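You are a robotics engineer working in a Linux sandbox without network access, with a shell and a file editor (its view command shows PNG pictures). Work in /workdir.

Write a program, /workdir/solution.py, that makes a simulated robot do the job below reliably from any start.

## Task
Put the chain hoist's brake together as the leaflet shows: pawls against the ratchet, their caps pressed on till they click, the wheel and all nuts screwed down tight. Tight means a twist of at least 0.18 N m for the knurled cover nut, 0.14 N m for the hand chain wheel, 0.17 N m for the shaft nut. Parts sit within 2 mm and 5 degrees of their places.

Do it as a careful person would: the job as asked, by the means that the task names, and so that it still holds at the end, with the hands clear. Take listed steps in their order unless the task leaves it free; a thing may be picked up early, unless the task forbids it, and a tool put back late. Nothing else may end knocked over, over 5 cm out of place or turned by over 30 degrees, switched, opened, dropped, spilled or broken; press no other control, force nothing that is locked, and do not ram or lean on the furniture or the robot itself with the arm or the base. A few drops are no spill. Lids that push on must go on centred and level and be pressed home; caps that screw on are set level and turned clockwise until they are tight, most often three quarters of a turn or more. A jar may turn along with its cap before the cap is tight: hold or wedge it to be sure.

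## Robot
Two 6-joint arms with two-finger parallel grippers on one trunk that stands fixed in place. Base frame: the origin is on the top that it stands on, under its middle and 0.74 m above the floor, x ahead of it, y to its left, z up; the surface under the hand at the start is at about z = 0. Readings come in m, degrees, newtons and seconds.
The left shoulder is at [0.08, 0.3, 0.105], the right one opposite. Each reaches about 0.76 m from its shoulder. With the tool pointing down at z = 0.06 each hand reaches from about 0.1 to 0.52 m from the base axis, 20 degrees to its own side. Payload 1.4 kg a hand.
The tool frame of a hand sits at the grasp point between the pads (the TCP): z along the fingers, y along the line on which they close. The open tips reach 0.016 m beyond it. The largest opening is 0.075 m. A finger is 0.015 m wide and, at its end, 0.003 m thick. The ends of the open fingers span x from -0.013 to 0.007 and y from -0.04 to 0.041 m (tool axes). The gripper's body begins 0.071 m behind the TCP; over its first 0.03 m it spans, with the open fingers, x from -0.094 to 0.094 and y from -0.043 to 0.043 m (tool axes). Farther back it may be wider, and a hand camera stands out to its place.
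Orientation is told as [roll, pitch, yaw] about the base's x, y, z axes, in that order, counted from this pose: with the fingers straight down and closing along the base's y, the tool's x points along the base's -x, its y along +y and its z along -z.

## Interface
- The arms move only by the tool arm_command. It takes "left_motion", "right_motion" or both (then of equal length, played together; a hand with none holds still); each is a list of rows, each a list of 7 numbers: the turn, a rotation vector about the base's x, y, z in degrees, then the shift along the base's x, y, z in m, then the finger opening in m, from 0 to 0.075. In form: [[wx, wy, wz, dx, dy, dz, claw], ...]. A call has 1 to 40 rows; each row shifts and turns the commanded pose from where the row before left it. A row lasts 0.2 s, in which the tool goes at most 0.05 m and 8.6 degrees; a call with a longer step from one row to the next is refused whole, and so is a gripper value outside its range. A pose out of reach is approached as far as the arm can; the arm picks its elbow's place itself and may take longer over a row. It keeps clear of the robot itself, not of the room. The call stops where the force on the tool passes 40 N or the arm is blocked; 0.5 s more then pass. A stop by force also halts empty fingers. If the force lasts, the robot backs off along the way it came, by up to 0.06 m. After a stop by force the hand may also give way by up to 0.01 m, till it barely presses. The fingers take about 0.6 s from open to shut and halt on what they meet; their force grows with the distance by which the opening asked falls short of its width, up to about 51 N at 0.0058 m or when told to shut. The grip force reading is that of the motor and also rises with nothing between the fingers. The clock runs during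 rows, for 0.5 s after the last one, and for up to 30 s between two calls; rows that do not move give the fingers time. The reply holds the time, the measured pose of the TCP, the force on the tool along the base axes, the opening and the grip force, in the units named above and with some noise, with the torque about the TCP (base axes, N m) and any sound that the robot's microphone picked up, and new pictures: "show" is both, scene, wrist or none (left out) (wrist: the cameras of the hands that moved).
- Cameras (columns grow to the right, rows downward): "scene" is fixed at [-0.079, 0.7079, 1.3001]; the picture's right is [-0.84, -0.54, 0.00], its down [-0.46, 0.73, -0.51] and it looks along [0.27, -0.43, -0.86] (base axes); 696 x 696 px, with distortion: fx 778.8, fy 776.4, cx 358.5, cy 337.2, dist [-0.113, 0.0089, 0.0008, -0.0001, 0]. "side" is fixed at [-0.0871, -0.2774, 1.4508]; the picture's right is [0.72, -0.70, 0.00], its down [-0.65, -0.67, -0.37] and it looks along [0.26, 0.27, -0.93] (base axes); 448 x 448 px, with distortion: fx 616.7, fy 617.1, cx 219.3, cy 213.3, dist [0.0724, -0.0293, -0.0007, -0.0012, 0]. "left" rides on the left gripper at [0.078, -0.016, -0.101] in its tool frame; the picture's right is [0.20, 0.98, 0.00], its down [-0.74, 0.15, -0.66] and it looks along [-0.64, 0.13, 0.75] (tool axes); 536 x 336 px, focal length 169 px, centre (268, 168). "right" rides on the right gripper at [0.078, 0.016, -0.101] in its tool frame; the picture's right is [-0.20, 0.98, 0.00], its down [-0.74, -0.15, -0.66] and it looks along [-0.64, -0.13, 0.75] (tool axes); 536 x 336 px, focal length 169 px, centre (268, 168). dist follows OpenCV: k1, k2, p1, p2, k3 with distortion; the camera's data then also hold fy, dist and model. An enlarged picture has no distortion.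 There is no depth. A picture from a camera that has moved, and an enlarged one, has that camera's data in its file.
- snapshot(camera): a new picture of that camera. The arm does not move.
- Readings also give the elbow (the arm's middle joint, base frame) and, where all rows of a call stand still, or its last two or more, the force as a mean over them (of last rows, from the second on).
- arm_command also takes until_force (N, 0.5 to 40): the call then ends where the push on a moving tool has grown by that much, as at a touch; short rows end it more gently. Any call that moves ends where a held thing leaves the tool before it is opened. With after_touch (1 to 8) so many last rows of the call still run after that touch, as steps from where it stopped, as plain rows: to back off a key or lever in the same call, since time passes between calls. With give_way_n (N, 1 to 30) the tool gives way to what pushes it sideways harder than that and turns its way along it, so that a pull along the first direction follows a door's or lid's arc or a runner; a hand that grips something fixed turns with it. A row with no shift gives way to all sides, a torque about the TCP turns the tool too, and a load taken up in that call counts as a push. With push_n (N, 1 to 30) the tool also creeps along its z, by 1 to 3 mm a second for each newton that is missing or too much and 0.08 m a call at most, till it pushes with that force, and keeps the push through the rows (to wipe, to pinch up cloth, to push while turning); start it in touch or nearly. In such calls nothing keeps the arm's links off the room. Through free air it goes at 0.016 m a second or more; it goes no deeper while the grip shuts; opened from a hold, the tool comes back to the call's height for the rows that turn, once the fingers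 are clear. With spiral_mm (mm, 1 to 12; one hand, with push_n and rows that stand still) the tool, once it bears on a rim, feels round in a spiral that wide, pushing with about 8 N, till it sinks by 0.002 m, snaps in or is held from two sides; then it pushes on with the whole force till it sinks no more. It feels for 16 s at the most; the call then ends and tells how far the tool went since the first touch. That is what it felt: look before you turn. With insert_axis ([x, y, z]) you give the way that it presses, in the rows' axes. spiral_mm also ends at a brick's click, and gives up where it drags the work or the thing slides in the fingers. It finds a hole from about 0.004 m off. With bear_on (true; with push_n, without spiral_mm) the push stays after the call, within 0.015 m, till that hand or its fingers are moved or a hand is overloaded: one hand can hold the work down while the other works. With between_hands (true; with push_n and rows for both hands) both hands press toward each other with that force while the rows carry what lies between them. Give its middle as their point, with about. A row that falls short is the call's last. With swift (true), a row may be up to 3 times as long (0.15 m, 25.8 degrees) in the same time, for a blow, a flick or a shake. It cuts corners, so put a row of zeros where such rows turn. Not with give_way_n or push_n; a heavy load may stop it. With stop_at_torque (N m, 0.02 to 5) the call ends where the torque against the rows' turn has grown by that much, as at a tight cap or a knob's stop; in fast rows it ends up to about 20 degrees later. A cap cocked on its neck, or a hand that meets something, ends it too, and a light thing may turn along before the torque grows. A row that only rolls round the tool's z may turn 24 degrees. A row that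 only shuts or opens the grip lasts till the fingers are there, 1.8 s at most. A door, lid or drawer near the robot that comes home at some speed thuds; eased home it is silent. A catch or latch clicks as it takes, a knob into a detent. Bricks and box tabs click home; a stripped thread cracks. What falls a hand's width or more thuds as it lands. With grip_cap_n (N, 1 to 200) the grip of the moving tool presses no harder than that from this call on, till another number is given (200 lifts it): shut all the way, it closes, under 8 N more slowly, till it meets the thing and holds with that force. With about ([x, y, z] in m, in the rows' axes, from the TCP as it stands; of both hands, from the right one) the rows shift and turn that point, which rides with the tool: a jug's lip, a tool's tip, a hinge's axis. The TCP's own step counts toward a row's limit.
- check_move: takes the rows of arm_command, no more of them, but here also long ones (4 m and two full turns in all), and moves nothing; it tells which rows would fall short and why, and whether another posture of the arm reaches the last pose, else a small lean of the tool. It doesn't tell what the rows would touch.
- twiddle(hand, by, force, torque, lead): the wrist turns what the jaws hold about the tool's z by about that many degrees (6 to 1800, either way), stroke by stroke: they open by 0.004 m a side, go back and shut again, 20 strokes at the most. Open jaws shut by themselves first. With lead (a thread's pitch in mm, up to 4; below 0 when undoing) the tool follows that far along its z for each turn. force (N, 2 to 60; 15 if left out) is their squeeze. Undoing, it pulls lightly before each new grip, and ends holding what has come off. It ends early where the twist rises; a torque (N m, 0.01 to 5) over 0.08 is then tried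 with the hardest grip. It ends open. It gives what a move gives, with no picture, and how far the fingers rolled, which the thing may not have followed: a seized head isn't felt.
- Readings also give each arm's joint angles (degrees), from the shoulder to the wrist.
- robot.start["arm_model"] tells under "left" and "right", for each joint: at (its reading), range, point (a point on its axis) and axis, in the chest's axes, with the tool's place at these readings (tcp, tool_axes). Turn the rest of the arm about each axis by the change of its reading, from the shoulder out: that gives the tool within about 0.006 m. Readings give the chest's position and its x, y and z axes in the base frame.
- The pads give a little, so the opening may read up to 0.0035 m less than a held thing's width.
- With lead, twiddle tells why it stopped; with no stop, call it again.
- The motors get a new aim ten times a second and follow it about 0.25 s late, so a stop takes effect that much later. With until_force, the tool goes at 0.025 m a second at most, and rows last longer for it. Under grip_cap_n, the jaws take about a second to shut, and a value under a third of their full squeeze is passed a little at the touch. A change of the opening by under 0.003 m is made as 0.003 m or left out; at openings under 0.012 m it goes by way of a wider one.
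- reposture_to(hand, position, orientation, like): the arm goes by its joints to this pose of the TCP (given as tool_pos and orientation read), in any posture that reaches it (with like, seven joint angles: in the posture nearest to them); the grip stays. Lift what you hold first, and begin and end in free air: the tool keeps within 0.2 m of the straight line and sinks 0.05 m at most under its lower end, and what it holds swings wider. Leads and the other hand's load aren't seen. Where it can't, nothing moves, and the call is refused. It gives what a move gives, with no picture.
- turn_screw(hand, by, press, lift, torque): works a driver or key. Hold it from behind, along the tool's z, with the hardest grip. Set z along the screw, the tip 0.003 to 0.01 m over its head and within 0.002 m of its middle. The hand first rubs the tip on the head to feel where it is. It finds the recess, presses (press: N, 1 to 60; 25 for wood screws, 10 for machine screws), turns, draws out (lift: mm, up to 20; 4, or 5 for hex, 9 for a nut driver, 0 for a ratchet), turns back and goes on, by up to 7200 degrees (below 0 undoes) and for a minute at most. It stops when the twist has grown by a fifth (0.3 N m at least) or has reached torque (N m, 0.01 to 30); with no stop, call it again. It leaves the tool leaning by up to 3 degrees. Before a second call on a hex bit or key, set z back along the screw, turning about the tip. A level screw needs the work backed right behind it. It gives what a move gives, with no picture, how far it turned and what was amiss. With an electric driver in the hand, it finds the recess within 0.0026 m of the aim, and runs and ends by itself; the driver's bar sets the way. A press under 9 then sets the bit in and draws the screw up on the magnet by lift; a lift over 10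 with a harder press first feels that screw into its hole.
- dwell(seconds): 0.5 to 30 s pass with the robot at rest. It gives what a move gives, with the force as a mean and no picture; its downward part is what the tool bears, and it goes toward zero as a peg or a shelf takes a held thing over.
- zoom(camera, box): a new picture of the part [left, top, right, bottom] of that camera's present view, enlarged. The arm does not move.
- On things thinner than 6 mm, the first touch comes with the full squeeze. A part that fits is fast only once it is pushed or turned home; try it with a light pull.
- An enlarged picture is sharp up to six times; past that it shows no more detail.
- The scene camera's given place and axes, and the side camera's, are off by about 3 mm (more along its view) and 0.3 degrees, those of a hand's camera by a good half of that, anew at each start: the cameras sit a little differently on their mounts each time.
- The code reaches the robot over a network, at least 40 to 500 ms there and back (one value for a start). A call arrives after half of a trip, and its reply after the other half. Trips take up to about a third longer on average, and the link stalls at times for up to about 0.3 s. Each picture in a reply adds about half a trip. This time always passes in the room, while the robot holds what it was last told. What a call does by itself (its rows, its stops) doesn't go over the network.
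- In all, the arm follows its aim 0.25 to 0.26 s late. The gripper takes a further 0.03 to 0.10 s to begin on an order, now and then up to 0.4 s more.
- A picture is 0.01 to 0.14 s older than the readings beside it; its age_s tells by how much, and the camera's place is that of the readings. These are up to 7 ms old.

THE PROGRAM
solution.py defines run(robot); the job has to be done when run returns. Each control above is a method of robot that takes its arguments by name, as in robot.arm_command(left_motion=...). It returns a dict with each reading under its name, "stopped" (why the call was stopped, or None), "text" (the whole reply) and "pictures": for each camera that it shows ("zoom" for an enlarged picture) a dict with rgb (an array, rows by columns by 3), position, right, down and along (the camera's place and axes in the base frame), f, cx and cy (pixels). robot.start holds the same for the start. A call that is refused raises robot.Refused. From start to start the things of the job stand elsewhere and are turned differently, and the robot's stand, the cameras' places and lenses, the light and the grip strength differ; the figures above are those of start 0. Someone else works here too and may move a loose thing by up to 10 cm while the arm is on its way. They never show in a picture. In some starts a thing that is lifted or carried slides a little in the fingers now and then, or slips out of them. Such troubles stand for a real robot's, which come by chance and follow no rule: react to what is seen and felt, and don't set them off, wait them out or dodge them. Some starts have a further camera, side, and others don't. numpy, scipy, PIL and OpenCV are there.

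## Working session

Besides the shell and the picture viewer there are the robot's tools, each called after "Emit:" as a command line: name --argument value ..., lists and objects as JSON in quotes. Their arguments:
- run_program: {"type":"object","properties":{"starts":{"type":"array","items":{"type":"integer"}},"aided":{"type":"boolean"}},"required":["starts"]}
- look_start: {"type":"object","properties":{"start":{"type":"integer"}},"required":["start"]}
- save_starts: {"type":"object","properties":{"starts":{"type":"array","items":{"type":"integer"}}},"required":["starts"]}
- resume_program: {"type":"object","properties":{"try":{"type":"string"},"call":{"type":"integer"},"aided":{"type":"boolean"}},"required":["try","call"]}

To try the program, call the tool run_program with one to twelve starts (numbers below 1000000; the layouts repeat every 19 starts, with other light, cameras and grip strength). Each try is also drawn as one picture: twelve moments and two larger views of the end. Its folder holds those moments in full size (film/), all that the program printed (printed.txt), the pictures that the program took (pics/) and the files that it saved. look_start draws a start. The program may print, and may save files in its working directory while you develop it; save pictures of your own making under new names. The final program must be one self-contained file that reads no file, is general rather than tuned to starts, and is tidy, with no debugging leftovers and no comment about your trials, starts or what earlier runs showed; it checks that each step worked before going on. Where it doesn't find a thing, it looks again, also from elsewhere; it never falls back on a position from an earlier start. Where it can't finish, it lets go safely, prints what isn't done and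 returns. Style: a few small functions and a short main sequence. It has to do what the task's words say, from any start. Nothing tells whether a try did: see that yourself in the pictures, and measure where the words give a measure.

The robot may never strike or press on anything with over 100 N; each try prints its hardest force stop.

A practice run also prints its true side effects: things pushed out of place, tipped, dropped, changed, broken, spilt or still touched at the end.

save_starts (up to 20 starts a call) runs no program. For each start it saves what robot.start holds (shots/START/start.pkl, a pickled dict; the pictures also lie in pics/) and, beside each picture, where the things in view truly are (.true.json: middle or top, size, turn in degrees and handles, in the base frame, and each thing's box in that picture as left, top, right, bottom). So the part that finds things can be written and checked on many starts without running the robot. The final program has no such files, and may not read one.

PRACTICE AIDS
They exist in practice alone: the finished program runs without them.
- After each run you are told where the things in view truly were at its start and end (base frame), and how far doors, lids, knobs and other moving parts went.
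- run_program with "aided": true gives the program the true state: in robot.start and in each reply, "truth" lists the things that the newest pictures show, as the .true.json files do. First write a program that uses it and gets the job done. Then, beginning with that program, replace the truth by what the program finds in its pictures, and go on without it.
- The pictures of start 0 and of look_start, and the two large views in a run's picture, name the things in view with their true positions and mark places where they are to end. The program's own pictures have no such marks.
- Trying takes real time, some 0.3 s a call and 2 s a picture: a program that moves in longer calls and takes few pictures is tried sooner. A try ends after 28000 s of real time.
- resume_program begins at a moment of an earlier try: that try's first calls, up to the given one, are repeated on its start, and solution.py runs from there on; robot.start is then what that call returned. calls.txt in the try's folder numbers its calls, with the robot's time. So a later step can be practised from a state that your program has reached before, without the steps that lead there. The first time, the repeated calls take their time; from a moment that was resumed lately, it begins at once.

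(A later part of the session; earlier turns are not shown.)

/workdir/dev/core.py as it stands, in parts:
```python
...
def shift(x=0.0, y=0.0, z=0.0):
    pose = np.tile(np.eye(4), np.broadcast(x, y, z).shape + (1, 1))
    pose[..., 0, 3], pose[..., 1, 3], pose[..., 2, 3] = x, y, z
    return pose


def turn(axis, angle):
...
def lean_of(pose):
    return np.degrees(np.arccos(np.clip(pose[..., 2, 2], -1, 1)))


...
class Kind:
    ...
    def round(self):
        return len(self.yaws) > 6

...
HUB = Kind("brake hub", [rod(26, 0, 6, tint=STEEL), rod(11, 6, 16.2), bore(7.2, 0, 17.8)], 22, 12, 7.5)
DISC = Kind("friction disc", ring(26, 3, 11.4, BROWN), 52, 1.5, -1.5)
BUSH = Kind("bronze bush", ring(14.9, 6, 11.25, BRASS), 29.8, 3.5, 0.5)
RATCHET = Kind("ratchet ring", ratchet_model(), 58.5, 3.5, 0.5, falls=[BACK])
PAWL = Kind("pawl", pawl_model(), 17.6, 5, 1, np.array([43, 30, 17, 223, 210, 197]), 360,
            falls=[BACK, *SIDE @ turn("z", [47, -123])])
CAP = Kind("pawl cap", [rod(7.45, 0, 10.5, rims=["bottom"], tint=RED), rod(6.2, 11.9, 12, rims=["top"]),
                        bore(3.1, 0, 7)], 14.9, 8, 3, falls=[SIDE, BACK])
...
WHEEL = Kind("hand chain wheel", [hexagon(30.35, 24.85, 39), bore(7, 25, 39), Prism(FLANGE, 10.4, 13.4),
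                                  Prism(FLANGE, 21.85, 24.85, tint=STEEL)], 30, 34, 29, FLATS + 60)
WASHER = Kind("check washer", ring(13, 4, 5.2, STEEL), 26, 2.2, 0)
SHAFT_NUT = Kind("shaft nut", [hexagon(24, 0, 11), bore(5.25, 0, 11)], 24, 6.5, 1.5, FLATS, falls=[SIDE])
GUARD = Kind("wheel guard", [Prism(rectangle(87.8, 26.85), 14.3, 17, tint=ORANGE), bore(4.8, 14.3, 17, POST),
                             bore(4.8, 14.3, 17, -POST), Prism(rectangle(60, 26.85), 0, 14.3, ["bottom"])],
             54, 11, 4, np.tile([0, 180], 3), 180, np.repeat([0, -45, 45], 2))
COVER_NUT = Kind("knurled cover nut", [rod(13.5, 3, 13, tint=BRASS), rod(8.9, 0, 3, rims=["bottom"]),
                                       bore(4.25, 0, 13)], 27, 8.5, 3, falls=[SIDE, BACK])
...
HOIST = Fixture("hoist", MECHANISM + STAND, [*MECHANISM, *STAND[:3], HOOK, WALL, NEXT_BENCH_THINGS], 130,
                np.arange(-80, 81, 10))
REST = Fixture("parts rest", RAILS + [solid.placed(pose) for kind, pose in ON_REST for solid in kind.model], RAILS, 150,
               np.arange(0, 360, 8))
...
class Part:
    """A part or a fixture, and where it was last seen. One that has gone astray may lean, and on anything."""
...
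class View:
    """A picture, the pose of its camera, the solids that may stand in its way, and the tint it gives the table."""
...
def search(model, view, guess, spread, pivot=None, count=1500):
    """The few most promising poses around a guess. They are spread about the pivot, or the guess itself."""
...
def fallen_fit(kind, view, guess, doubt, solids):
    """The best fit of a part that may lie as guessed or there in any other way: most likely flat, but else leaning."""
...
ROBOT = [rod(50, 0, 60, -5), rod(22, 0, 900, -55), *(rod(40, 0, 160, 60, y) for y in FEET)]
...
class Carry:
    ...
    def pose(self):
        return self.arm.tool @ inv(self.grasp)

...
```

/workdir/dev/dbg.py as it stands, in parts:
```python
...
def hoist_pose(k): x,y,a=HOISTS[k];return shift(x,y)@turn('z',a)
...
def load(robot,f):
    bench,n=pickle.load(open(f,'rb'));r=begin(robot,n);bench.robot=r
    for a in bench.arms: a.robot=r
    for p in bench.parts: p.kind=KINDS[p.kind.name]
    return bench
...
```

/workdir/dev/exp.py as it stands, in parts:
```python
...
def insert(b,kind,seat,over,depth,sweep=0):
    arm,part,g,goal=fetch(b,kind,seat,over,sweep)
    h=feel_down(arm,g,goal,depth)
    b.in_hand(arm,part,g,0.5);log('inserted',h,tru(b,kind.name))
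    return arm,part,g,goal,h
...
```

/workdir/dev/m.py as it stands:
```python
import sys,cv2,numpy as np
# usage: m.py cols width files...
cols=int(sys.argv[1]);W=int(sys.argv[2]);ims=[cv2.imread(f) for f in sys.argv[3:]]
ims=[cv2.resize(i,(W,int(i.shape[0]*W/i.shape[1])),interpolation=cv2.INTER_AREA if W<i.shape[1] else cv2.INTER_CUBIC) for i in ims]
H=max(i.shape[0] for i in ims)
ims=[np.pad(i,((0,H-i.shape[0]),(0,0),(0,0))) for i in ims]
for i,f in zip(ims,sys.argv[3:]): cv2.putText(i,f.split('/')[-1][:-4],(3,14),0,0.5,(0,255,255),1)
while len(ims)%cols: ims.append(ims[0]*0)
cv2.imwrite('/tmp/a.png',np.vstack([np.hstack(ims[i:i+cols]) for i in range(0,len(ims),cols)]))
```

```bash
cd /workdir; grep -h "inspect" runs/05*/dev.txt runs/04*/dev.txt 2>/dev/null | head -5 | cut -c1-250; for f in $(grep -l "inspect" runs/04[1-9]*/dev.txt runs/05*/dev.txt runs/06*/dev.txt 2>/dev/null); do echo "== $f"; grep "inspect\|TROUBLE\|near\b" $f | cut -c1-150 | head -14; done | head -230
```

```text
763 1142.5 inspect right 0.76 [-0.15  0.2  -0.39 -2.6   0.48 -0.41] [ 493.27 -117.16   -1.95] 0.26
765 1149.7 inspect right 0.73 [ 0.39  0.22  0.67  1.95  1.29 -3.35] [ 491.55 -115.6    -3.12] 0.34
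733 1053.8 inspect right 0.76 [ 1.12  0.56  0.53 -4.07  1.29  6.43] [585.09 -60.05   0.47] 0.16
735 1059.8 inspect right 0.75 [   0.78   -0.92 -179.48    3.91   -0.77    0.69] [584.72 -56.08   1.15] 0.86
754 1101.7 inspect right 0.71 [ 0.35 -0.19  0.63  2.87 -1.68 13.25] [548.63 -48.98   0.76] 0.39
== runs/041_start10/dev.txt
106 139.6 TROUBLE the left arm was stopped on its way: the held thing left the tool (injected) friction disc [([0.525, 0.433, 0.023], -126.0, 0, [0.02
115 154.0 inspect left 0.84 [-0.52 -0.1  -8.01  0.5   1.23  1.03] [525.98 207.49   0.  ] 0.19
117 158.8 inspect left 0.81 [ 0.19  0.35  8.5  -1.37 -1.19 -0.8 ] [524.53 206.41  -0.72] 0.22
173 219.5 TROUBLE the left arm was stopped on its way: the held thing left the tool (injected) bronze bush [([0.389, 0.329, 0.015], -139.0, 0, [0.012,
182 231.1 inspect left 0.81 [-0.22  0.38  2.17 -1.81  0.52 -0.34] [389.36 330.94  12.06] 0.12
184 234.4 inspect left 0.79 [-0.07 -0.12  0.88  0.09 -1.04 -0.09] [389.41 329.89  11.97] 0.04
248 301.6 TROUBLE the left arm was stopped on its way: the held thing left the tool (injected) ratchet ring [([0.367, 0.294, 0.015], 129.0, 180, [0.01
265 325.8 inspect left 0.58 [  0.07   0.69 -15.05   0.42   0.61   1.89] [367.08 295.96  17.9 ] 179.96
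267 329.7 inspect left 0.5 [-0.09  0.04  0.26 -0.19 -1.05  0.42] [366.88 294.92  17.47] 179.93
301 381.3 inspect left 0.5 [ -0.22  -0.14 -14.84  -2.44   1.06  -1.3 ] [225.76 388.38  -0.27] 0.09
303 386.4 inspect left 0.68 [ 0.25 -0.08 -0.1   0.37  0.4  -0.14] [226.15 388.76  -0.1 ] 0.28
404 493.9 TROUBLE the pawl is not between the fingers pawl [([0.182, 0.178, 0.004], -102.0, 0, [0.0, 0.008]), ([0.239, -0.002, 0.004], -172.0, 1, [0.0
413 527.2 inspect left 0.75 [ 0.23 -0.13  0.08  1.87  2.87  0.33] [243.1    3.48   0.29] 0.2
416 557.2 inspect right 0.81 [-0.23  0.22 -0.25  1.92 -1.19  1.55] [241.04   4.39   1.84] 0.47
== runs/041_start12/dev.txt
82 123.7 TROUBLE the left arm was stopped on its way: the held thing left the tool (injected) brake hub [([0.335, 0.254, 0.021], -122.0, 0, [0.012, 0.
95 142.2 inspect left 0.73 [ 0.06 -0.81 -4.35 -0.98  2.49 -1.32] [331.41 259.34  12.19] 0.58
97 146.0 inspect left 0.79 [-0.37  0.34 -4.39 -0.13 -1.11 -0.75] [331.26 258.23  11.44] 0.27
192 299.9 TROUBLE the left arm was stopped on its way: the held thing left the tool (injected) friction disc [([0.323, 0.439, 0.023], -69.0, 0, [0.021
207 319.8 inspect left 0.74 [-0.28 -0.56  0.38  2.6   3.86  0.21] [357.69 362.    20.43] 0.42
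209 323.5 inspect left 0.8 [-0.06  0.29 -0.76 -0.3  -1.36 -0.03] [357.37 360.64  20.4 ] 0.13
280 417.6 TROUBLE the left arm was stopped on its way: the held thing left the tool (injected) bronze bush [([0.292, 0.309, 0.02], -73.0, 23, [0.011, 
289 433.9 inspect left 0.77 [ 0.14 -0.48  1.52 -7.13  6.93  3.96] [289.5  313.07  17.16] 22.45
291 439.4 inspect left 0.72 [-0.1   0.05 -2.12 -1.1  -0.4  -0.83] [288.2  312.54  16.84] 22.53
397 576.3 TROUBLE the left arm was stopped on its way: the held thing left the tool (injected) friction disc [([0.36, 0.05, 0.093], 173.0, 0, [0.091, 
412 598.5 inspect left 0.8 [-0.3  -0.08  2.69  1.86  1.03  1.6 ] [251.   183.19   0.92] 0.19
414 602.5 inspect left 0.86 [-0.14  0.07 -0.39 -0.79 -0.07 -0.41] [250.21 183.13   0.5 ] 0.13
553 811.7 TROUBLE the left arm was stopped on its way: the held thing left the tool (injected) pawl [([0.399, 0.057, 0.097], 92.0, 7, [0.09, 0.103]), 
562 848.0 inspect right 0.69 [-0.03  0.   -1.25  2.77 -3.2   1.62] [268.67 -78.15   1.93] 0.4
== runs/041_start14/dev.txt
118 156.4 TROUBLE the right arm was stopped on its way: the held thing left the tool (injected) friction disc [([0.411, 0.212, 0.023], -109.0, 0, [0.0
127 173.2 inspect left 0.79 [-0.25  0.13  0.39 -3.99  2.2   2.43] [416.62  16.5    6.47] 13.92
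129 176.8 inspect left 0.79 [ 0.12 -0.12 -0.14 -0.17 -0.58  1.28] [416.74  15.81   7.7 ] 13.85
269 356.4 TROUBLE the ratchet ring does not sit right ratchet ring [([0.362, -0.15, 0.1], -151.0, 7, [0.092, 0.107])]
301 406.6 TROUBLE the ratchet ring does not sit right ratchet ring [([0.362, -0.15, 0.099], -150.0, 5, [0.093, 0.105])]
333 441.0 TROUBLE the ratchet ring does not sit right ratchet ring [([0.361, -0.149, 0.099], -149.0, 4, [0.093, 0.104])]
382 497.8 TROUBLE the friction disc is not between the fingers friction disc [([0.408, 0.213, 0.023], -115.0, 0, [0.021, 0.024]), ([0.36, -0.149, 0.09
391 514.5 inspect left 0.14 [  4.27  14.29   1.25  13.29 -12.41 -11.05] [419.17 237.58  -4.33] 0.14
395 520.2 inspect left 0.7 [-7.27  1.96  3.36 -3.98  0.49  8.  ] [402.41 231.54  18.82] 14.79
397 524.2 inspect left 0.7 [ 0.09 -0.24  0.51  1.26  1.15  0.58] [403.44 232.82  19.57] 14.98
622 817.9 TROUBLE the right arm was stopped on its way: the held thing left the tool (injected) pawl cap [([0.129, -0.459, 0.006], 89.0, 0, [0.0, 0.01
631 831.9 inspect right 0.74 [-0.49 -2.41 -1.29  0.01 -0.81  3.66] [ 263.11 -371.95    8.01] 86.52
633 841.2 inspect right 0.76 [ 0.78  2.53  1.55 -0.52 -0.88 -1.09] [ 264.39 -371.34    8.49] 89.04
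637 852.1 TROUBLE the pawl cap is not where it was pawl cap [([0.073, -0.471, 0.006], 91.0, 0, [0.0, 0.012]), ([0.248, -0.365, 0.007], -100.0, 86, [-0
== runs/041_start15/dev.txt
183 220.4 TROUBLE the bronze bush is not well in the hand bronze bush [([0.372, 0.363, 0.024], -89.0, 0, [0.021, 0.027])]
192 232.1 inspect left 0.62 [ 0.96  0.3   5.14 -2.97  8.41  8.65] [378.76 365.26  21.48] 0.6
194 235.4 inspect left 0.74 [-0.86  0.32 -8.98 -0.97 -2.58 -0.02] [378.03 362.6   21.43] 0.5
317 359.0 TROUBLE the left arm was stopped on its way: the held thing left the tool (injected) friction disc [([0.361, 0.05, 0.093], 175.0, 0, [0.091,
326 372.0 inspect left 0.84 [-0.15 -0.03  2.36  1.54  3.73 -0.02] [430.28 262.61  11.95] 0.12
328 375.0 inspect left 0.79 [ 0.01  0.11  0.26 -1.16 -1.64  0.16] [429.11 260.97  12.11] 0.02
347 395.0 TROUBLE the left arm was stopped on its way: stopped in row 6 (left hand): the held thing left the tool; the commanded pose is now the measu
356 409.1 inspect left 0.83 [-0.01  0.06  0.12  1.95  1.85  0.26] [449.9  185.28   0.32] 0.11
358 412.6 inspect left 0.87 [-0.16 -0.44 -0.08  1.56 -1.6  -0.2 ] [451.43 183.65   0.12] 0.41
417 484.9 TROUBLE the right arm was stopped on its way: the held thing left the tool (injected) pawl [([0.196, -0.021, 0.004], -85.0, 0, [0.0, 0.008])
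426 514.3 inspect left 0.74 [-0.1  -0.17  0.3  -4.14  2.98 -0.05] [ 264.7  -114.11    0.05] 0.25
429 543.2 inspect right 0.84 [-0.33  0.25  0.34 -1.36 -0.22  1.72] [ 265.6  -115.16    1.77] 0.54
488 626.6 TROUBLE the left arm was stopped on its way: stopped in row 5 (left hand): the held thing left the tool; the commanded pose is now the measu
503 666.7 inspect left 0.78 [-0.3   0.04 -1.01 -3.48  2.25  0.37] [220.35  -8.64   7.41] 179.56
== runs/041_start4/dev.txt
50 77.8 TROUBLE the right arm was stopped on its way: stopped in row 5 (right hand): the held thing left the tool; the commanded pose is now the measu
59 93.2 inspect left 0.75 [ 0.06  0.03 -3.55 -4.3  -0.23  6.77] [207.84  91.18  28.37] 0.43
62 106.0 inspect right 0.8 [  0.76  -0.   -10.51   3.15   2.64  -1.99] [211.03  93.77  26.36] 0.36
216 275.5 TROUBLE the right arm was stopped on its way: the held thing left the tool (injected) ratchet ring [([0.329, -0.018, 0.003], -147.0, 0, [0.0
225 291.6 inspect left 0.59 [ 0.12  0.47 14.55 -2.79 -2.38 -1.33] [322.15 -19.42   0.72] 0.35
228 305.4 inspect right 0.57 [-0.19 -0.31 15.16  4.89 -0.73 -0.57] [327.03 -18.68   0.13] 0.15
296 383.0 TROUBLE the right arm was stopped on its way: the held thing left the tool (injected) friction disc [([0.38, 0.121, 0.002], -86.0, 0, [0.0, 
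305 401.1 inspect right 0.87 [ 0.24  0.02  4.74  2.02 -2.12 -0.74] [379.32 118.33  -0.7 ] 0.21
308 414.3 inspect left 0.91 [-0.04  0.12  4.6  -4.61  4.49  0.23] [374.79 122.9    0.35] 0.25
311 426.9 inspect right 0.9 [-0.02 -0.22 -0.57  3.83 -4.56 -0.95] [378.89 118.59  -0.63] 0.15
384 506.1 TROUBLE the right arm was stopped on its way: the held thing left the tool (injected) pawl [([0.252, -0.279, 0.004], -109.0, 0, [0.0, 0.008]
393 533.0 inspect right 0.77 [ 87.07  93.24 -15.35  13.4    1.02   8.37] [ 329.75 -271.42    8.06] 179.8
395 550.7 inspect right 0.73 [ 0.2   0.02 -0.22  0.52 -1.24 -0.23] [ 328.92 -270.36    8.29] 179.97
514 745.0 inspect right 0.77 [-0.01 -0.12 -0.81  1.95 -3.15  0.84] [ 236.49 -331.08    0.96] 0.27
== runs/041_start6/dev.txt
109 136.7 TROUBLE the left arm was stopped on its way: the held thing left the tool (injected) friction disc [([0.297, 0.396, 0.02], -107.0, 15, [0.01
118 148.0 inspect left 0.72 [ 0.04 -1.4  -0.49  2.77  2.27  4.19] [297.11 397.28  19.2 ] 15.48
120 151.2 inspect left 0.79 [ 0.32 -0.    0.63  0.38 -0.57 -0.71] [297.63 396.61  18.69] 15.28
181 218.8 TROUBLE the left arm was stopped on its way: the held thing left the tool (injected) bronze bush [([0.307, 0.194, 0.003], -152.0, 0, [0.0, 0
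190 232.4 inspect left 0.81 [ 0.04  0.1  -3.7   1.56  0.16  0.27] [307.23 192.77   0.87] 0.17
192 235.8 inspect left 0.74 [ 0.31 -0.15  0.81 -0.65  0.11 -0.3 ] [306.58 192.87   0.56] 0.29
335 390.1 TROUBLE the right arm was stopped on its way: the held thing left the tool (injected) pawl [([0.213, -0.119, 0.004], -26.0, 180, [0.0, 0.008
344 421.5 inspect left 0.79 [-0.01 -0.23 -0.27  1.73  0.02 -0.13] [ 209.54 -110.9     8.54] 179.76
347 452.6 inspect right 0.83 [ 0.69 -0.28  0.12 -0.57  5.38 -2.27] [ 206.73 -115.52   10.82] 179.27
446 621.8 inspect right 0.75 [-0.29 -0.48  0.08 -4.61  0.88  1.37] [ 301.21 -147.16   10.2 ] 89.5
449 652.5 inspect left 0.82 [-0.2   0.25 -0.16  3.84  3.58 -1.59] [ 302.29 -141.79   10.24] 89.52
464 697.5 TROUBLE the pawl is not between the fingers pawl [([0.31, -0.123, 0.01], 59.0, 90, [-0.013, 0.034]), ([0.398, 0.057, 0.097], 93.0, 7, [0.09,
473 729.6 inspect left 0.81 [ 0.38 -0.48 -0.44 -0.99  2.69  0.73] [ 300.37 -132.82   10.14] 89.93
476 759.9 inspect right 0.77 [ 0.02  0.3   0.52 -3.16 -3.01  0.96] [ 298.88 -137.03   10.09] 90.15
== runs/043_start145/dev.txt
326 478.2 TROUBLE the pawl is not well in the hand pawl [([0.396, 0.056, 0.122], 91.0, 1, [0.118, 0.126]), ([0.235, -0.187, 0.004], -126.0, 0, [0.0, 0
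342 518.5 inspect left 0.64 [  5.91 -90.09  29.69 -24.77  -0.75  -1.73] [570.24 203.35  43.46] 84.11
344 531.1 inspect left 0.52 [-30.54  19.55   9.94  -2.89  -2.75   4.03] [565.64 206.47  44.56] 101.65
346 545.1 inspect left 0.57 [ 33.63 -20.17 -12.92  -3.69   3.64  -7.97] [560.82 198.91  41.42] 82.66
348 558.8 inspect left 0.57 [-31.8   16.9    7.1   -0.08   4.25   6.83] [561.56 206.51  38.88] 100.15
352 584.5 inspect left 0.77 [-0.19 -0.15 -0.46 -0.78 -2.64 -0.04] [482.81 192.01   0.04] 0.36
354 601.3 inspect left 0.79 [ 0.29  0.46 -0.54 -0.4   1.69 -0.63] [481.49 190.88  -0.52] 0.39
== runs/043_start148/dev.txt
326 458.4 inspect left 0.78 [ -0.03  -0.08  -1.19  -0.41 -15.28   1.18] [184.7  -52.47   1.06] 0.32
329 484.9 inspect right 0.83 [ 0.01  0.25 -1.33 -4.77 -2.24  0.2 ] [179.46 -51.91   1.25] 0.38
380 573.4 TROUBLE the pawl is not where it was pawl [([0.398, 0.057, 0.097], 92.0, 7, [0.09, 0.103]), ([0.198, -0.106, 0.004], -114.0, 0, [0.0, 0.008]
394 640.2 inspect left 0.25 [-95.51 142.31 -42.75   4.75   5.6    8.93] [35.71 35.79  6.93] 58.95
399 670.6 inspect left 0.72 [-0.   -0.49  0.22  0.99 -1.5   2.44] [194.13 -97.96   1.83] 0.07
402 698.3 inspect right 0.77 [ 0.06  0.34 -0.64  1.66 -2.55 -0.49] [191.12 -98.46   1.34] 0.4
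698 1163.5 TROUBLE the left arm is kept from its way check washer [([0.36, 0.05, 0.146], 156.0, 0, [0.144, 0.148])]
== runs/043_start149/dev.txt
328 401.8 TROUBLE the right arm was stopped on its way: stopped in row 5 (right hand): the held thing left the tool; the commanded pose is now the mea
337 429.8 inspect right 0.79 [-0.23 -0.11  0.29  1.36  7.08  0.17] [299.31 -81.07   8.03] 179.79
339 448.0 inspect right 0.87 [-0.25  0.36 -0.3  -1.36 -0.43  0.67] [297.99 -81.61   7.45] 179.73
369 521.1 inspect right 0.78 [-0.55  0.02 -0.38  4.1  -6.57  0.46] [ 309.17 -136.74    0.55] 0.15
372 547.6 inspect left 0.8 [-0.22 -0.04  0.23  1.41 -1.03  0.87] [ 310.76 -137.45    1.42] 0.35
987 1593.7 TROUBLE the knurled cover nut is not where it was knurled cover nut [([0.42, -0.21, 0.007], -142.0, 0, [0.0, 0.013]), ([0.36, 0.12, 0.171],
996 1611.9 inspect right 0.88 [-0.26 -0.14  4.34  4.51 -8.63  0.95] [ 415.64 -204.5     1.27] 0.02
998 1621.4 inspect right 0.84 [ 0.04 -0.05 -6.06 -0.64  2.96 -0.33] [ 414.85 -201.58    0.93] 0.05
== runs/043_start150/dev.txt
485 678.8 TROUBLE the left arm does not get to where it is sent pawl cap [([0.113, -0.195, 0.006], 115.0, 0, [0.0, 0.012]), ([0.407, 0.05, 0.107], -15
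494 702.2 inspect left 0.77 [-0.18 -0.23 -0.62 -6.17  2.89 -0.09] [ 113.43 -195.6     0.13] 0.33
497 720.6 inspect right 0.63 [-0.25  0.83  2.39 -0.27 -2.73  1.29] [ 113.12 -198.33    1.41] 0.66
697 972.1 TROUBLE the hand chain wheel came out of the hand hand chain wheel [([0.36, 0.05, 0.134], -91.0, 0, [0.115, 0.154])]
== runs/043_start151/dev.txt
427 467.4 TROUBLE the friction disc does not sit right friction disc [([0.365, 0.204, 0.104], 155.0, 5, [0.1, 0.107]), ([0.361, 0.205, 0.093], 138.0, 
459 496.1 TROUBLE the friction disc does not sit right friction disc [([0.365, 0.205, 0.104], 157.0, 5, [0.099, 0.108]), ([0.361, 0.205, 0.093], 138.0
491 522.9 TROUBLE the friction disc does not sit right friction disc [([0.365, 0.203, 0.104], 149.0, 5, [0.1, 0.107]), ([0.361, 0.205, 0.093], 138.0, 
500 528.9 TROUBLE there is no free path for the left arm friction disc [([0.365, 0.203, 0.104], 149.0, 5, [0.1, 0.107]), ([0.361, 0.205, 0.093], 138.0
554 610.9 TROUBLE the friction disc does not sit right friction disc [([0.361, 0.209, 0.104], 121.0, 5, [0.099, 0.108]), ([0.361, 0.205, 0.093], 133.0
642 734.7 inspect right 0.84 [ 0.2   0.25 -0.24 -3.17 -5.26 -1.07] [ 51.41 140.2    1.74] 0.6
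645 763.1 inspect left 0.77 [-0.61 -0.58  0.33  3.79 -0.8  -0.07] [ 54.58 137.97   1.63] 0.36
927 1161.8 inspect left 0.51 [130.12  -0.07   0.44  -0.05  -3.19  26.33] [416.31 225.2   96.43] 90.13
929 1167.4 inspect left 0.29 [110.69  -0.11   0.08   0.58   0.87  13.75] [406.15 215.9   95.82] 90.03
937 1197.7 inspect left 0.58 [175.56   9.72  27.11  -4.35  -8.28   2.49] [396.01 310.51  16.87] 107.37
939 1209.8 inspect left 0.32 [  2.54 -17.23   6.11   6.41 -11.11  -7.36] [398.1  296.13  14.14] 90.03
944 1231.7 inspect left 0.6 [ 86.35 -52.76  18.55  -7.34  21.6   17.64] [419.25 290.76  12.27] 71.18
946 1241.4 inspect left 0.6 [-165.64   23.17   59.61    6.38    9.15    6.33] [417.32 303.24  10.05] 69.52
948 1253.6 inspect left 0.54 [-172.24    1.46   44.      5.26    1.85   15.5 ] [407.31 290.18  12.18] 81.74
== runs/044_start191/dev.txt
320 482.8 TROUBLE the pawl does not sit right pawl [([0.215, 0.072, 0.004], -118.0, 0, [0.0, 0.008]), ([0.398, 0.156, 0.097], 96.0, 6, [0.09, 0.103])]
624 938.1 TROUBLE the shaft nut is not well in the hand shaft nut [([0.232, 0.196, 0.006], -146.0, 0, [0.0, 0.011])]
634 965.3 inspect left 0.9 [  0.27  -0.24 -59.94  -0.5    0.79  -0.09] [231.21 190.95   0.15] 0.31
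637 985.1 inspect right 0.85 [-0.28  0.44 60.33 -2.81 -0.17 -0.05] [228.62 192.04   0.1 ] 0.23
837 1392.8 inspect right 0.74 [   0.55    0.28 -179.88   -0.15    1.23    1.2 ] [ 490.99 -131.86    0.31] 0.42
839 1400.0 inspect right 0.71 [ -0.88  -0.02 179.8   -0.57  -0.45  -0.56] [ 490.41 -131.42    0.1 ] 0.17
== runs/044_start192/dev.txt
706 980.0 inspect right 0.69 [ 0.19 -0.68  0.56 -1.67  3.99 -0.46] [551.42 -59.3   -0.38] 0.41
708 985.9 inspect right 0.66 [ 0.28 -0.29 -0.    4.45  0.15  0.6 ] [551.42 -54.85   1.22] 0.6
723 1003.3 TROUBLE the right arm was stopped on its way: stopped in row 4 (right hand): the held thing left the tool; the commanded pose is now the me
732 1022.0 inspect right 0.67 [  -0.89   -0.48 -179.67    1.46   -3.59   -1.13] [521.17 -29.63  -0.76] 0.29
735 1038.0 inspect left 0.74 [-0.19  0.28  0.17  3.55 -5.01  0.65] [525.81 -25.61   1.1 ] 0.38
738 1054.4 inspect right 0.72 [-0.13 -0.37 -0.2  -3.44  4.56 -1.63] [521.63 -29.49  -0.56] 0.59
== runs/044_start197/dev.txt
69 92.2 TROUBLE the right arm was stopped on its way: stopped in row 1 (right hand): the held thing left the tool; the commanded pose is now the measu
78 107.7 inspect left 0.85 [ -0.36   0.07 -12.5   -4.73  -1.92   0.06] [175.65 213.84  21.88] 0.34
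81 120.1 inspect right 0.84 [ 0.46  0.26 10.38 -0.25 -1.09 -1.6 ] [175.42 212.75  20.27] 0.53
325 377.4 TROUBLE the right arm was stopped on its way: stopped in row 6 (right hand): the held thing left the tool; the commanded pose is now the mea
337 424.4 inspect right 0.8 [-0.44  0.09 -0.59 -0.87 -3.52  0.56] [ 325.69 -334.05    0.53] 0.45
339 441.3 inspect right 0.8 [-0.04 -0.27  0.31  0.24  0.98 -0.28] [ 325.31 -333.11    0.25] 0.26
414 551.4 TROUBLE the pawl is not well in the hand pawl [([0.26, -0.297, 0.004], -81.0, 0, [0.0, 0.008]), ([0.399, -0.143, 0.097], 91.0, 7, [0.09, 0.1
426 595.0 inspect right 0.41 [-108.64  -73.02  -71.32   13.95   32.22  -17.22] [ 188.85 -361.93   14.31] 76.9
428 613.0 inspect right 0.31 [-59.17  70.88 -10.93   1.24  -0.78  -2.43] [ 190.17 -364.34   15.01] 93.93
432 644.2 inspect right 0.78 [ 2.82 -9.91 -0.43  2.33  1.31  1.14] [ 259.23 -282.06   -0.42] 0.34
434 662.5 inspect right 0.83 [-0.2  -0.37  0.39  0.68 -0.21  0.55] [ 259.13 -282.76    0.67] 0.18
665 961.2 TROUBLE the right arm was stopped on its way: stopped in row 7 (right hand): the held thing left the tool; the commanded pose is now the mea
678 979.2 inspect left 0.31 [81.33 34.41 14.21  0.64  4.16 -0.41] [353.07 -47.31  27.87] 45.08
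686 984.6 inspect left 0.59 [ 32.46  -0.18  -0.74 -10.98 -11.64   8.65] [349.75 -19.97   9.59] 32.47
== runs/044_start203/dev.txt
304 475.4 TROUBLE the pawl is not where it was pawl [([0.128, -0.123, 0.004], -76.0, 0, [0.0, 0.008]), ([0.086, -0.156, 0.004], -61.0, 0, [0.0, 0.008]
313 510.4 inspect right 0.79 [ 0.63 -0.2  -0.59  0.1   1.88  1.44] [ 110.07 -116.64    0.64] 0.54
316 539.7 inspect left 0.84 [-0.43 -0.02  1.17  1.27  1.77 -0.73] [ 112.09 -117.46   -0.07] 0.13
785 1483.6 TROUBLE the wheel guard is not where it was wheel guard [([0.458, -0.176, 0.009], 100.0, 0, [0.0, 0.017])]
794 1501.9 inspect left 0.0 [ 26.83  -0.97 -39.37  32.26  -0.11 -26.2 ] [494.86 666.34 -29.73] 32.72
798 1512.0 inspect left 0.04 [-0.86 17.21 76.68  7.    0.55 -7.39] [520.41 645.45 -19.62] 36.35
805 1534.1 inspect left 0.0 [  8.61 -18.01  49.27  55.76  -4.84 -26.69] [488.35 648.16 -49.54] 26.76
809 1545.0 inspect left 0.04 [-15.29  -8.44  55.13  36.49 -20.73 -19.41] [156.39 674.98 -24.93] 17.49
813 1556.5 inspect left 0.0 [ -11.3    27.62 -127.39   11.5   -18.94  -13.2 ] [563.4  666.88 -33.82] 44.34
820 1582.2 inspect left 0.15 [-15.36  25.12 -35.95   6.21   3.94   1.29] [209.95 639.89 -12.94] 49.29
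833 1618.4 inspect left 0.0 [ -0.31   7.4   72.39  32.74  12.26 -23.91] [443.62 667.9  -27.73] 41.14
837 1632.7 inspect left 0.18 [ -27.56  -18.67 -100.22  -20.33   15.48  -20.68] [393.66  48.66 -18.08] 29.06
846 1662.4 inspect left 0.12 [   5.42   39.13 -174.87   15.39    6.3   -14.5 ] [312.41  79.98  -3.32] 0.41
853 1681.5 inspect left 0.14 [ 14.06  18.8  -47.76   7.93  10.14 -25.65] [246.56  59.11  -9.32] 0.35
== runs/044_start208/dev.txt
340 492.4 inspect right 0.84 [ 0.01  0.48 -0.67 -4.42 -2.66  1.61] [ 65.28 150.01   1.98] 0.76
343 520.8 inspect left 0.76 [-0.6  -0.4   0.61  7.64 -3.73 -0.8 ] [ 70.19 143.08   1.07] 0.15
346 549.6 inspect right 0.86 [ 0.53  0.24 -0.71 -6.12  3.51  0.88] [ 66.44 149.06   1.96] 0.6
== runs/045_start197/dev.txt
658 1128.5 inspect right 0.26 [-44.96 -26.88 -14.77  13.43  -5.81 -11.14] [ 348.89 -183.7   115.41] 42.28
666 1137.4 inspect right 0.0 [ -9.87 -32.07   0.04   4.55  -1.4   -5.17] [ 398.15 -132.43  116.46] 0.0
674 1143.8 inspect right 0.02 [ -7.96 -35.19  -1.95  10.78   6.37   3.99] [ 302.67 -123.19    1.6 ] 5.62
688 1169.2 inspect right 0.4 [ -9.04 -21.68  -2.31  -9.15  13.6  -11.85] [ 487.37 -142.88   68.01] 0.26
699 1188.7 inspect right 0.35 [-28.03  23.8   -8.6   -3.13  -4.27   7.36] [ 482.34 -134.27   84.93] 45.01
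707 1195.0 inspect right 0.16 [-0.05  0.19  0.29 -0.07 -3.15 -0.18] [ 163.76 -291.06   -0.46] 0.17
716 1204.2 inspect right 0.0 [ 22.33 -35.1   -1.26   5.64   3.5   -5.48] [ 442.76 -148.8     9.23] 0.0
726 1219.3 inspect left 0.36 [43.52 37.74 16.85  4.41 -4.27  4.18] [487.89 -43.7    6.53] 49.69
735 1238.3 inspect right 0.28 [ -6.14   8.47   0.88 -33.61  -3.2    2.4 ] [ 44.33 219.02  -3.51] 9.44
742 1264.7 inspect right 0.24 [ -8.93  18.67  -6.17   3.63   2.18 -12.1 ] [ 479.14 -325.98   -6.74] 41.82
749 1282.2 inspect right 0.29 [ 25.06 -10.73   9.81  -7.42  -3.39  10.4 ] [ 430.97 -325.04   16.32] 40.58
757 1294.3 inspect left 0.52 [-12.45  15.55  -4.7    2.96 -18.1   -6.51] [513.34 153.34   1.73] 46.24
759 1297.6 inspect left 0.32 [  2.48 -54.07   3.08   9.2   -1.8   -4.3 ] [516.57 152.03  -0.46] 10.45
776 1325.0 inspect left 0.27 [ 26.89  -2.47   4.52 -24.28  -5.43 -10.56] [375.04 346.32   5.81] 0.02
== runs/046_start197/dev.txt
653 1125.1 near right 0.34 [  8.95  -4.19  -2.76  12.73 -19.57   0.91] [ 379.71 -159.74  129.76]
655 1129.7 near right 0.32 [ 0.16 -0.24  3.15 16.05 62.61  0.86] [383.03 -77.56 129.71]
657 1134.2 near right 0.81 [ 39.16  12.79  -0.49  11.85 -18.99   8.21] [ 378.83 -159.16  137.06]
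659 1138.2 inspect right 0.29 [-41.42 -14.86   1.94   3.68  -5.69  -7.14] [ 380.53 -158.86  127.37] 3.25
695 1171.0 inspect right 0.17 [ -7.35 -14.87  -1.02  28.32  15.8    0.95] [ 192.14 -272.01    0.61] 16.53
726 1207.1 inspect right 0.18 [-12.28  36.78   0.21   2.55 -13.79  -0.46] [ 487.52 -329.2     2.48] 38.82
737 1226.7 inspect right 0.15 [  0.22  -0.14   3.36 -15.91  -4.8   -0.44] [ 450.86 -343.42   -3.73] 0.17
== runs/047_start197/dev.txt
653 1124.7 near right 0.8 [ 39.71  12.14  -0.28  12.41 -19.51   9.03] [ 379.39 -159.68  137.88]
655 1130.7 inspect right 0.42 [-1.21 -0.69  1.26 -0.42  0.92 -1.35] [ 378.79 -158.14  137.54] 40.17
657 1134.3 inspect right 0.86 [ 1.18  1.07 -0.83 -0.5  -0.4   0.8 ] [ 378.42 -158.99  137.99] 41.6
== runs/049_start322/dev.txt
312 403.6 inspect right 0.86 [ 0.38  0.05 -0.99 -4.4  -1.91 -0.36] [ 70.81 146.26   2.08] 0.6
315 432.9 inspect left 0.78 [ 0.09  0.26  1.01  4.16 -1.85 -0.34] [ 73.77 142.8    1.69] 0.85
595 842.5 TROUBLE the shaft nut is not well in the hand shaft nut
604 857.5 inspect left 0.84 [ 0.21 -0.38 -0.06 -0.86  0.58  0.02] [276.55 360.88   0.44] 0.08
606 867.0 inspect left 0.86 [-0.07 -0.09 -0.    0.94 -2.17  0.56] [278.3  359.29   1.  ] 0.12
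== runs/050_start381/dev.txt
763 1142.5 inspect right 0.76 [-0.15  0.2  -0.39 -2.6   0.48 -0.41] [ 493.27 -117.16   -1.95] 0.26
765 1149.7 inspect right 0.73 [ 0.39  0.22  0.67  1.95  1.29 -3.35] [ 491.55 -115.6    -3.12] 0.34
== runs/050_start382/dev.txt
733 1053.8 inspect right 0.76 [ 1.12  0.56  0.53 -4.07  1.29  6.43] [585.09 -60.05   0.47] 0.16
735 1059.8 inspect right 0.75 [   0.78   -0.92 -179.48    3.91   -0.77    0.69] [584.72 -56.08   1.15] 0.86
735 1059.8 TROUBLE there is no way to grip the wheel guard wheel guard
754 1101.7 inspect right 0.71 [ 0.35 -0.19  0.63  2.87 -1.68 13.25] [548.63 -48.98   0.76] 0.39
756 1108.3 inspect right 0.72 [ 0.4  -0.22 -0.03  3.23  1.06  1.19] [547.82 -45.68   1.95] 0.39
== runs/050_start384/dev.txt
315 451.9 TROUBLE the pawl is not where it was pawl
324 481.2 inspect left 0.81 [ 0.24 -0.11 -0.72  5.09 -0.82  1.5 ] [ 230.34 -190.61    1.04] 0.36
327 510.1 inspect right 0.79 [ 0.06 -0.26 -0.02 -3.28  4.    0.95] [ 235.07 -188.54    2.01] 0.17
618 986.2 TROUBLE the right arm is kept from its way shaft nut
```

```bash
cd /workdir; python3 -c "
import sys; sys.path.insert(0,'dev')
from core import *
for k in (HUB,DISC,BUSH,RATCHET,PAWL,CAP,WHEEL,WASHER,SHAFT_NUT,GUARD,COVER_NUT): print(k.name,round(k.radius,1),k.height,k.width,k.level,k.tips)
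"; cd runs/070_start584; python3 - <<'E'
import glob,os,re
fs=sorted(glob.glob('pics/*.png'),key=lambda f:int(os.path.basename(f).split('_')[0]))
print(' '.join(f"{os.path.basename(f)[:-4].replace('_zoom','')}" for f in fs if 40<int(os.path.basename(f).split('_')[0])<520))
E
```

```text
brake hub 26.0 17.8 22 12 7.5
friction disc 26.0 3 52 1.5 -1.5
bronze bush 14.9 6 29.8 3.5 0.5
ratchet ring 29.4 6 58.5 3.5 0.5
pawl 34.3 8 17.6 5 1
pawl cap 7.5 12 14.9 8 3
hand chain wheel 54.1 39 30 34 29
check washer 13.0 4 26 2.2 0
shaft nut 13.9 11 24 6.5 1.5
wheel guard 91.8 17 54 11 4
knurled cover nut 13.5 13 27 8.5 3
041 042 043 044 045_side 046 048 049 050 051 052 054 057_left 058 061_scene 062_side 066 070 078 081 091 094 129 130 135 140 151 153 161 164 181 182 185 194 201 203 206 209 227 228 231 237 246 249 258 261 278 279 284 290 299 301 308 314 327 328 332 333 337 338 341 348 356 357 360 365 375 376 379 384 394 395 398 403 408 409 412 418 419 422 427 433 435 445 448 457 465 470 473 481 487 488 505 511 517
```

```bash
cd /workdir/runs/070_start584/pics; python3 /workdir/dev/m.py 6 260 $(for n in 135 151 164 181 182 279 284 290 299 308 314 327 328 332 333 337 338 341 348 356 357 360 365 375 376 379 384 394 395 398 403 408 409 412 418 419; do echo ${n}_zoom.png; done)
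```

```text
(no output)
```

View /tmp/a.png

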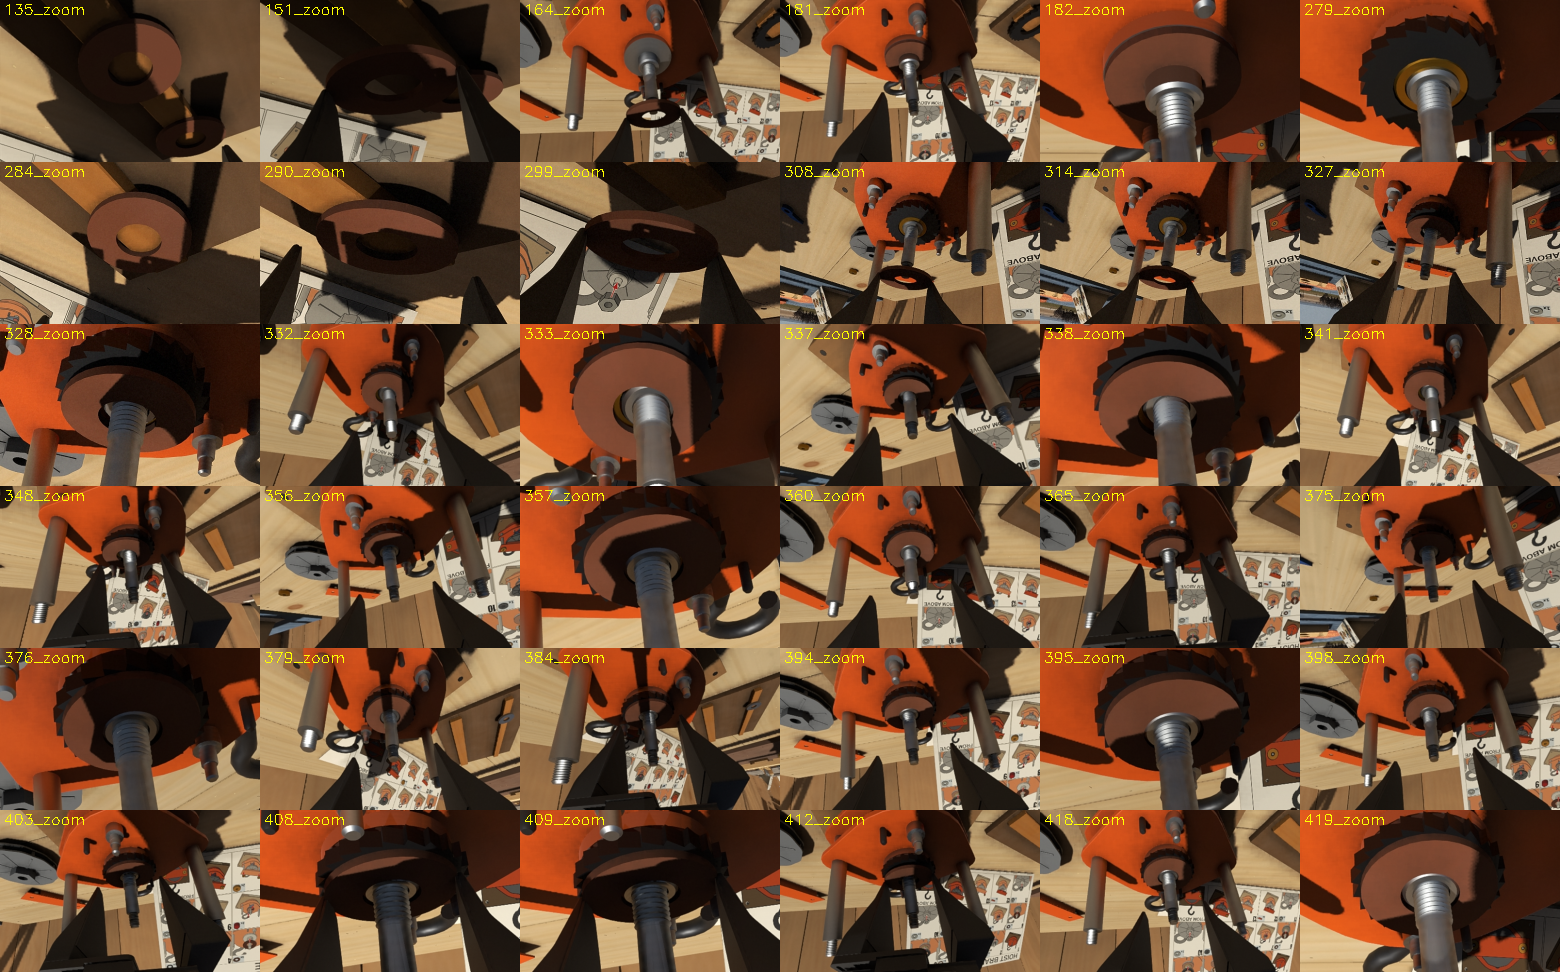

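```bash
cd /workdir; cat > /tmp/fs.py <<'E'
import sys; sys.path.insert(0,'/workdir/dev')
from dbg import *
import json,glob
D='/workdir/runs/070_start585/pics/'
def pic(n):
    j=json.load(open(D+n+'.json'));j['rgb']=cv2.imread(D+n+'.png')[...,::-1].copy();return j
tab={s:View(pic('000_'+s)).table for s in('left','right')}
hoist=hoist_pose(15)
solids=ROBOT+Part(HOIST,hoist).solids()+Part(REST,shift(400,355)@turn('z',-90)).solids()
for n in (1274,1284,1295,1297,1300,1335,1338,1341,1368,1370,1372,1389,1391,1404,1406,1420,1422,1424,1426,1449,1451,1454,1475,1477,1489,1491,1505,1507,1595,1597):
    p=pic(f'{n}_zoom')
    if p['position'][2]>0.5: continue
    v=View(p,None,[],tab['left' if p['position'][1]>0.1 else 'right'])
    ray=v.pose[:3,:3]@np.array([(v.size[0]/2-p['cx'])/p['f'],(v.size[1]/2-p['cy'])/p['f'],1]);e=v.pose[:3,3]
    best=None
    for z in (0,12,24):
        c=e+ray*(z+6.5-e[2])/ray[2]
        f=fallen_fit(COVER_NUT,v,shift(c[0],c[1],z),8,solids)
        best=f if best is None else max(best,f)
    print(n,round(best.score,2),best.pose[:3,3],round(lean_of(best.pose)),flush=True)
E
OMP_NUM_THREADS=1 timeout 550 python3 /tmp/fs.py
```

```text
1274 0.35 [490.44  -6.45  19.44] 147
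1284 0.35 [411.58  -4.59  26.7 ] 94
1295 0.52 [277.87  28.5   17.81] 36
1297 0.53 [276.85  46.66  14.62] 68
1300 0.52 [264.32 -20.5   12.93] 49
1335 0.52 [305.83  90.84  30.05] 135
1338 0.47 [288.49 156.18  27.49] 135
1341 0.51 [283.54 109.59  26.73] 67
1368 0.55 [493.23 265.58  24.  ] 144
1370 0.54 [482.3  238.28  14.34] 128
1372 0.53 [512.92 284.79  14.96] 145
1389 0.59 [290.49 112.87  28.94] 119
1391 0.53 [262.77 110.52  27.58] 49
1404 0.53 [416.2  316.63  25.64] 90
1406 0.6 [372.19 295.95  19.16] 53
1420 0.52 [478.36 319.97  27.79] 140
1422 0.59 [474.54 344.84  20.16] 31
1424 0.54 [468.52 332.5   33.42] 94
1426 0.56 [485.79 341.64  13.86] 134
1449 0.58 [420.39 375.5   17.88] 56
1451 0.51 [433.93 360.68  36.49] 129
1454 0.57 [443.44 364.59  22.49] 26
1475 0.58 [441.83 409.83  29.83] 133
1477 0.61 [440.33 386.48  34.59] 91
1489 0.6 [342.06 372.65  21.39] 55
1491 0.62 [346.34 389.38  32.53] 129
1505 0.51 [430.55 437.2   28.42] 29
1507 0.57 [454.93 421.48  27.93] 84
1595 0.51 [ 472.3  -103.84    8.08] 2
1597 0.73 [ 477.66 -113.03    5.79] 1
```

```bash
cd /workdir; python3 - <<'E'
import glob,re,collections,numpy as np
S=collections.defaultdict(list)
for f in glob.glob('runs/04[3-9]*/dev.txt')+glob.glob('runs/050*/dev.txt'):
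    k=None;first=False
    for l in open(f):
        m=re.search(r' (?:FETCH|RELAY) (.*) (?:left|right) ',l)
        if m: k=m.group(1);first=True;continue
        w=l.split()
        if k and len(w)>4 and w[2]=='sight' and first: S[k].append(float(w[4]));first=False
for k,v in S.items(): print(k,len(v),np.percentile(v,[3,10,25,50,90]).round(2))
E
```

```text
brake hub 33 [0.8  0.8  0.82 0.84 0.86]
friction disc 62 [0.76 0.77 0.8  0.83 0.87]
bronze bush 31 [0.72 0.73 0.74 0.75 0.78]
ratchet ring 31 [0.61 0.62 0.64 0.66 0.68]
pawl 89 [0.47 0.74 0.77 0.79 0.83]
pawl cap 67 [0.67 0.69 0.73 0.76 0.81]
hand chain wheel 32 [0.64 0.65 0.67 0.69 0.71]
check washer 34 [0.73 0.85 0.86 0.87 0.89]
shaft nut 35 [0.68 0.82 0.84 0.87 0.89]
wheel guard 34 [0.26 0.74 0.76 0.82 0.86]
knurled cover nut 63 [0.66 0.79 0.83 0.85 0.87]
```

```bash
cd /workdir; grep -n "def viewpoints" -A24 src/e_plan.py; grep -n "^class Part" -B1 -A32 src/b_models.py; grep -n "def landing" -A16 src/e_plan.py; grep -n "def free_spots" -A14 src/e_plan.py; grep -h CHECKPOINT runs/050_start395/moves.txt | tr '\n' ';'; ls -d runs/050*
```

```text
224:def viewpoints(arms, middle, radius, solids):
225-    """Arms and tool poses for a close look from a new side at what lies round a point, clearest first."""
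226-    tools = shift(*middle) @ turn("z", np.arange(0, 360, 20)[:, None, None]) @ turn("y", [[-5], [-20], [-35]]) @ DOWN
227-    tools, found = (shift(z=np.array([55, 90, 140])) @ tools).reshape(-1, 4, 4), []
228-    ring = np.insert(circle(radius, *middle[:2], corners=12), 2, middle[2], 1)
229-    screens = [solid.planes for solid in solids if solid.top > middle[2]]
230-    for arm in arms:
231-        former = arm.camera()[:3, 3]
232-        for cost, tool in zip(awkwardness(arm, shift(z=-15) @ tools, 15, OPEN, solids), tools):
233-            if np.isfinite(cost):
234-                eye = (tool @ arm.mount)[:3, 3]
235-                covered = np.any([hidden(ring, eye, planes) for planes in screens], 0).mean()
236-                cost += 10 * covered + norm(eye - middle) / 40 + max(0, 110 - norm(eye - former)) / 15
237-                found.append((cost + 1.5 * random.random(), arm, tool))
238-    return [view[1:] for view in sorted(found, key=lambda view: view[0])]
239-
240-
241-def poking(arm, part, tools, way, opening, solids):
242-    """The best of these tool poses for moving a part along a way with the fingertips."""
243-    tools = tools.reshape(-1, 4, 4)
244-    near = solids + part.solids() if part.kind.hole < 10 or opening else solids
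245-    costs = awkwardness(arm, tools, 30, opening, near) + awkwardness(arm, way @ tools, 30, opening, solids)
246-    return Carry(costs.min(), arm, part, inv(part.pose) @ tools[costs.argmin()], way @ part.pose, opening=opening)
247-
248-
254-@dataclass(eq=False)
255:class Part:
256-    """A part or a fixture, and where it was last seen. One that has gone astray may lean, and on anything."""
257-    kind: Kind
258-    pose: np.ndarray
259-    fitted: bool = False
260-    astray: bool = False
261-
262-    def solids(self):
263-        if lean_of(self.pose) > 5:
264-            points = self.kind.bounds(self.pose)
265-            return [Prism(hull(points[:, :2]), points[:, 2].min(), points[:, 2].max())]
266-        return [solid.placed(self.pose) for solid in self.kind.room]
267-
268-    def screens(self, margin):
269-        return [solid.planes - [0, 0, 0, margin] for solid in self.solids()]
194:def landing(arm, kind, grasp, spots, solids):
195-    """The cost and the pose for letting a part go over one of the spots, as low and as upright as may be."""
196-    drops, ends = np.array([[1], [10], [20]]), turn("y", np.arange(-70, 56, 5)) @ DOWN @ inv(grasp)
197-    ends = ends[lean_of(ends).argsort()[:8]]
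198-    goals = spots[:, None, None] @ shift(z=drops - kind.lowest(ends)) @ ends
199-    falls_back = lean_of(ends) > (105 if kind.height > 10 else 82)
200-    costs = awkwardness(arm, goals @ grasp, 25, kind.width + MARGIN, solids)
201-    costs += lean_of(ends) / 3 + 15 * falls_back + drops / 5
202-    return costs.min(), goals.reshape(-1, 4, 4)[costs.argmin()]
203-
204-
205-def turnovers(arms, part, solids):
206-    """Ways to grip a part that leans or lies on its side or back and to let it go more upright, best first."""
207-    kind, place, found = part.kind, part.kind.place(part.pose), []
208-    x, y, z = (part.pose @ turn("z", kind.yaws if kind.period else np.arange(0, 360, 10)))[:, :3, 1].T
209-    if lean_of(part.pose) < 10 or np.abs(z).min() > 0.45:
210-        return found
176:def free_spots(kind, solids, near, count):
177-    """Poses on the table with room round a part, most of them near a given pose."""
178-    spots = shift(*random.uniform((200, -420), (480, 420), (600, 2)).T) @ turn("z", random.uniform(0, 360, 600))
179-    spots = spots[clearance(apply(spots, kind.footprint), 0, solids, 40) > 35]
180-    return spots[np.argsort(norm(spots[:, :2, 3] - near[:2, 3], axis=1) * random.random(len(spots)))[:count]]
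181-
182-
183-def relays(arms, part, solids, goal, rise, sweeps):
184-    """Carries to free places on the table from which the goal is easy to reach, best first."""
185-    found = []
186-    for spot in free_spots(part.kind, solids, goal, 80):
187-        for onward in carries(arms, Part(part.kind, spot), solids, goal, rise, sweeps)[:1]:
188-            for carry in carries(arms, part, solids, spot):
189-                carry.cost += onward.cost + norm(spot[:3, 3] - part.pose[:3, 3]) / 300
190-                found.append(carry)
CHECKPOINT SURVEYED 73;CHECKPOINT 0 111;CHECKPOINT 1 158;CHECKPOINT 2 197;CHECKPOINT 3 241;CHECKPOINT 4 284;CHECKPOINT 5 363;CHECKPOINT 6 402;CHECKPOINT 7 438;CHECKPOINT 8 477;CHECKPOINT 5 480;CHECKPOINT 6 483;CHECKPOINT 9 573;CHECKPOINT 10 612;CHECKPOINT 11 724;CHECKPOINT 12 769;CHECKPOINT 13 905;CHECKPOINT 14 1042;runs/050_start381
runs/050_start382
runs/050_start384
runs/050_start385
runs/050_start389
runs/050_start390
runs/050_start391
runs/050_start392
runs/050_start395
runs/050_start396
runs/050_start397
runs/050_start398
```

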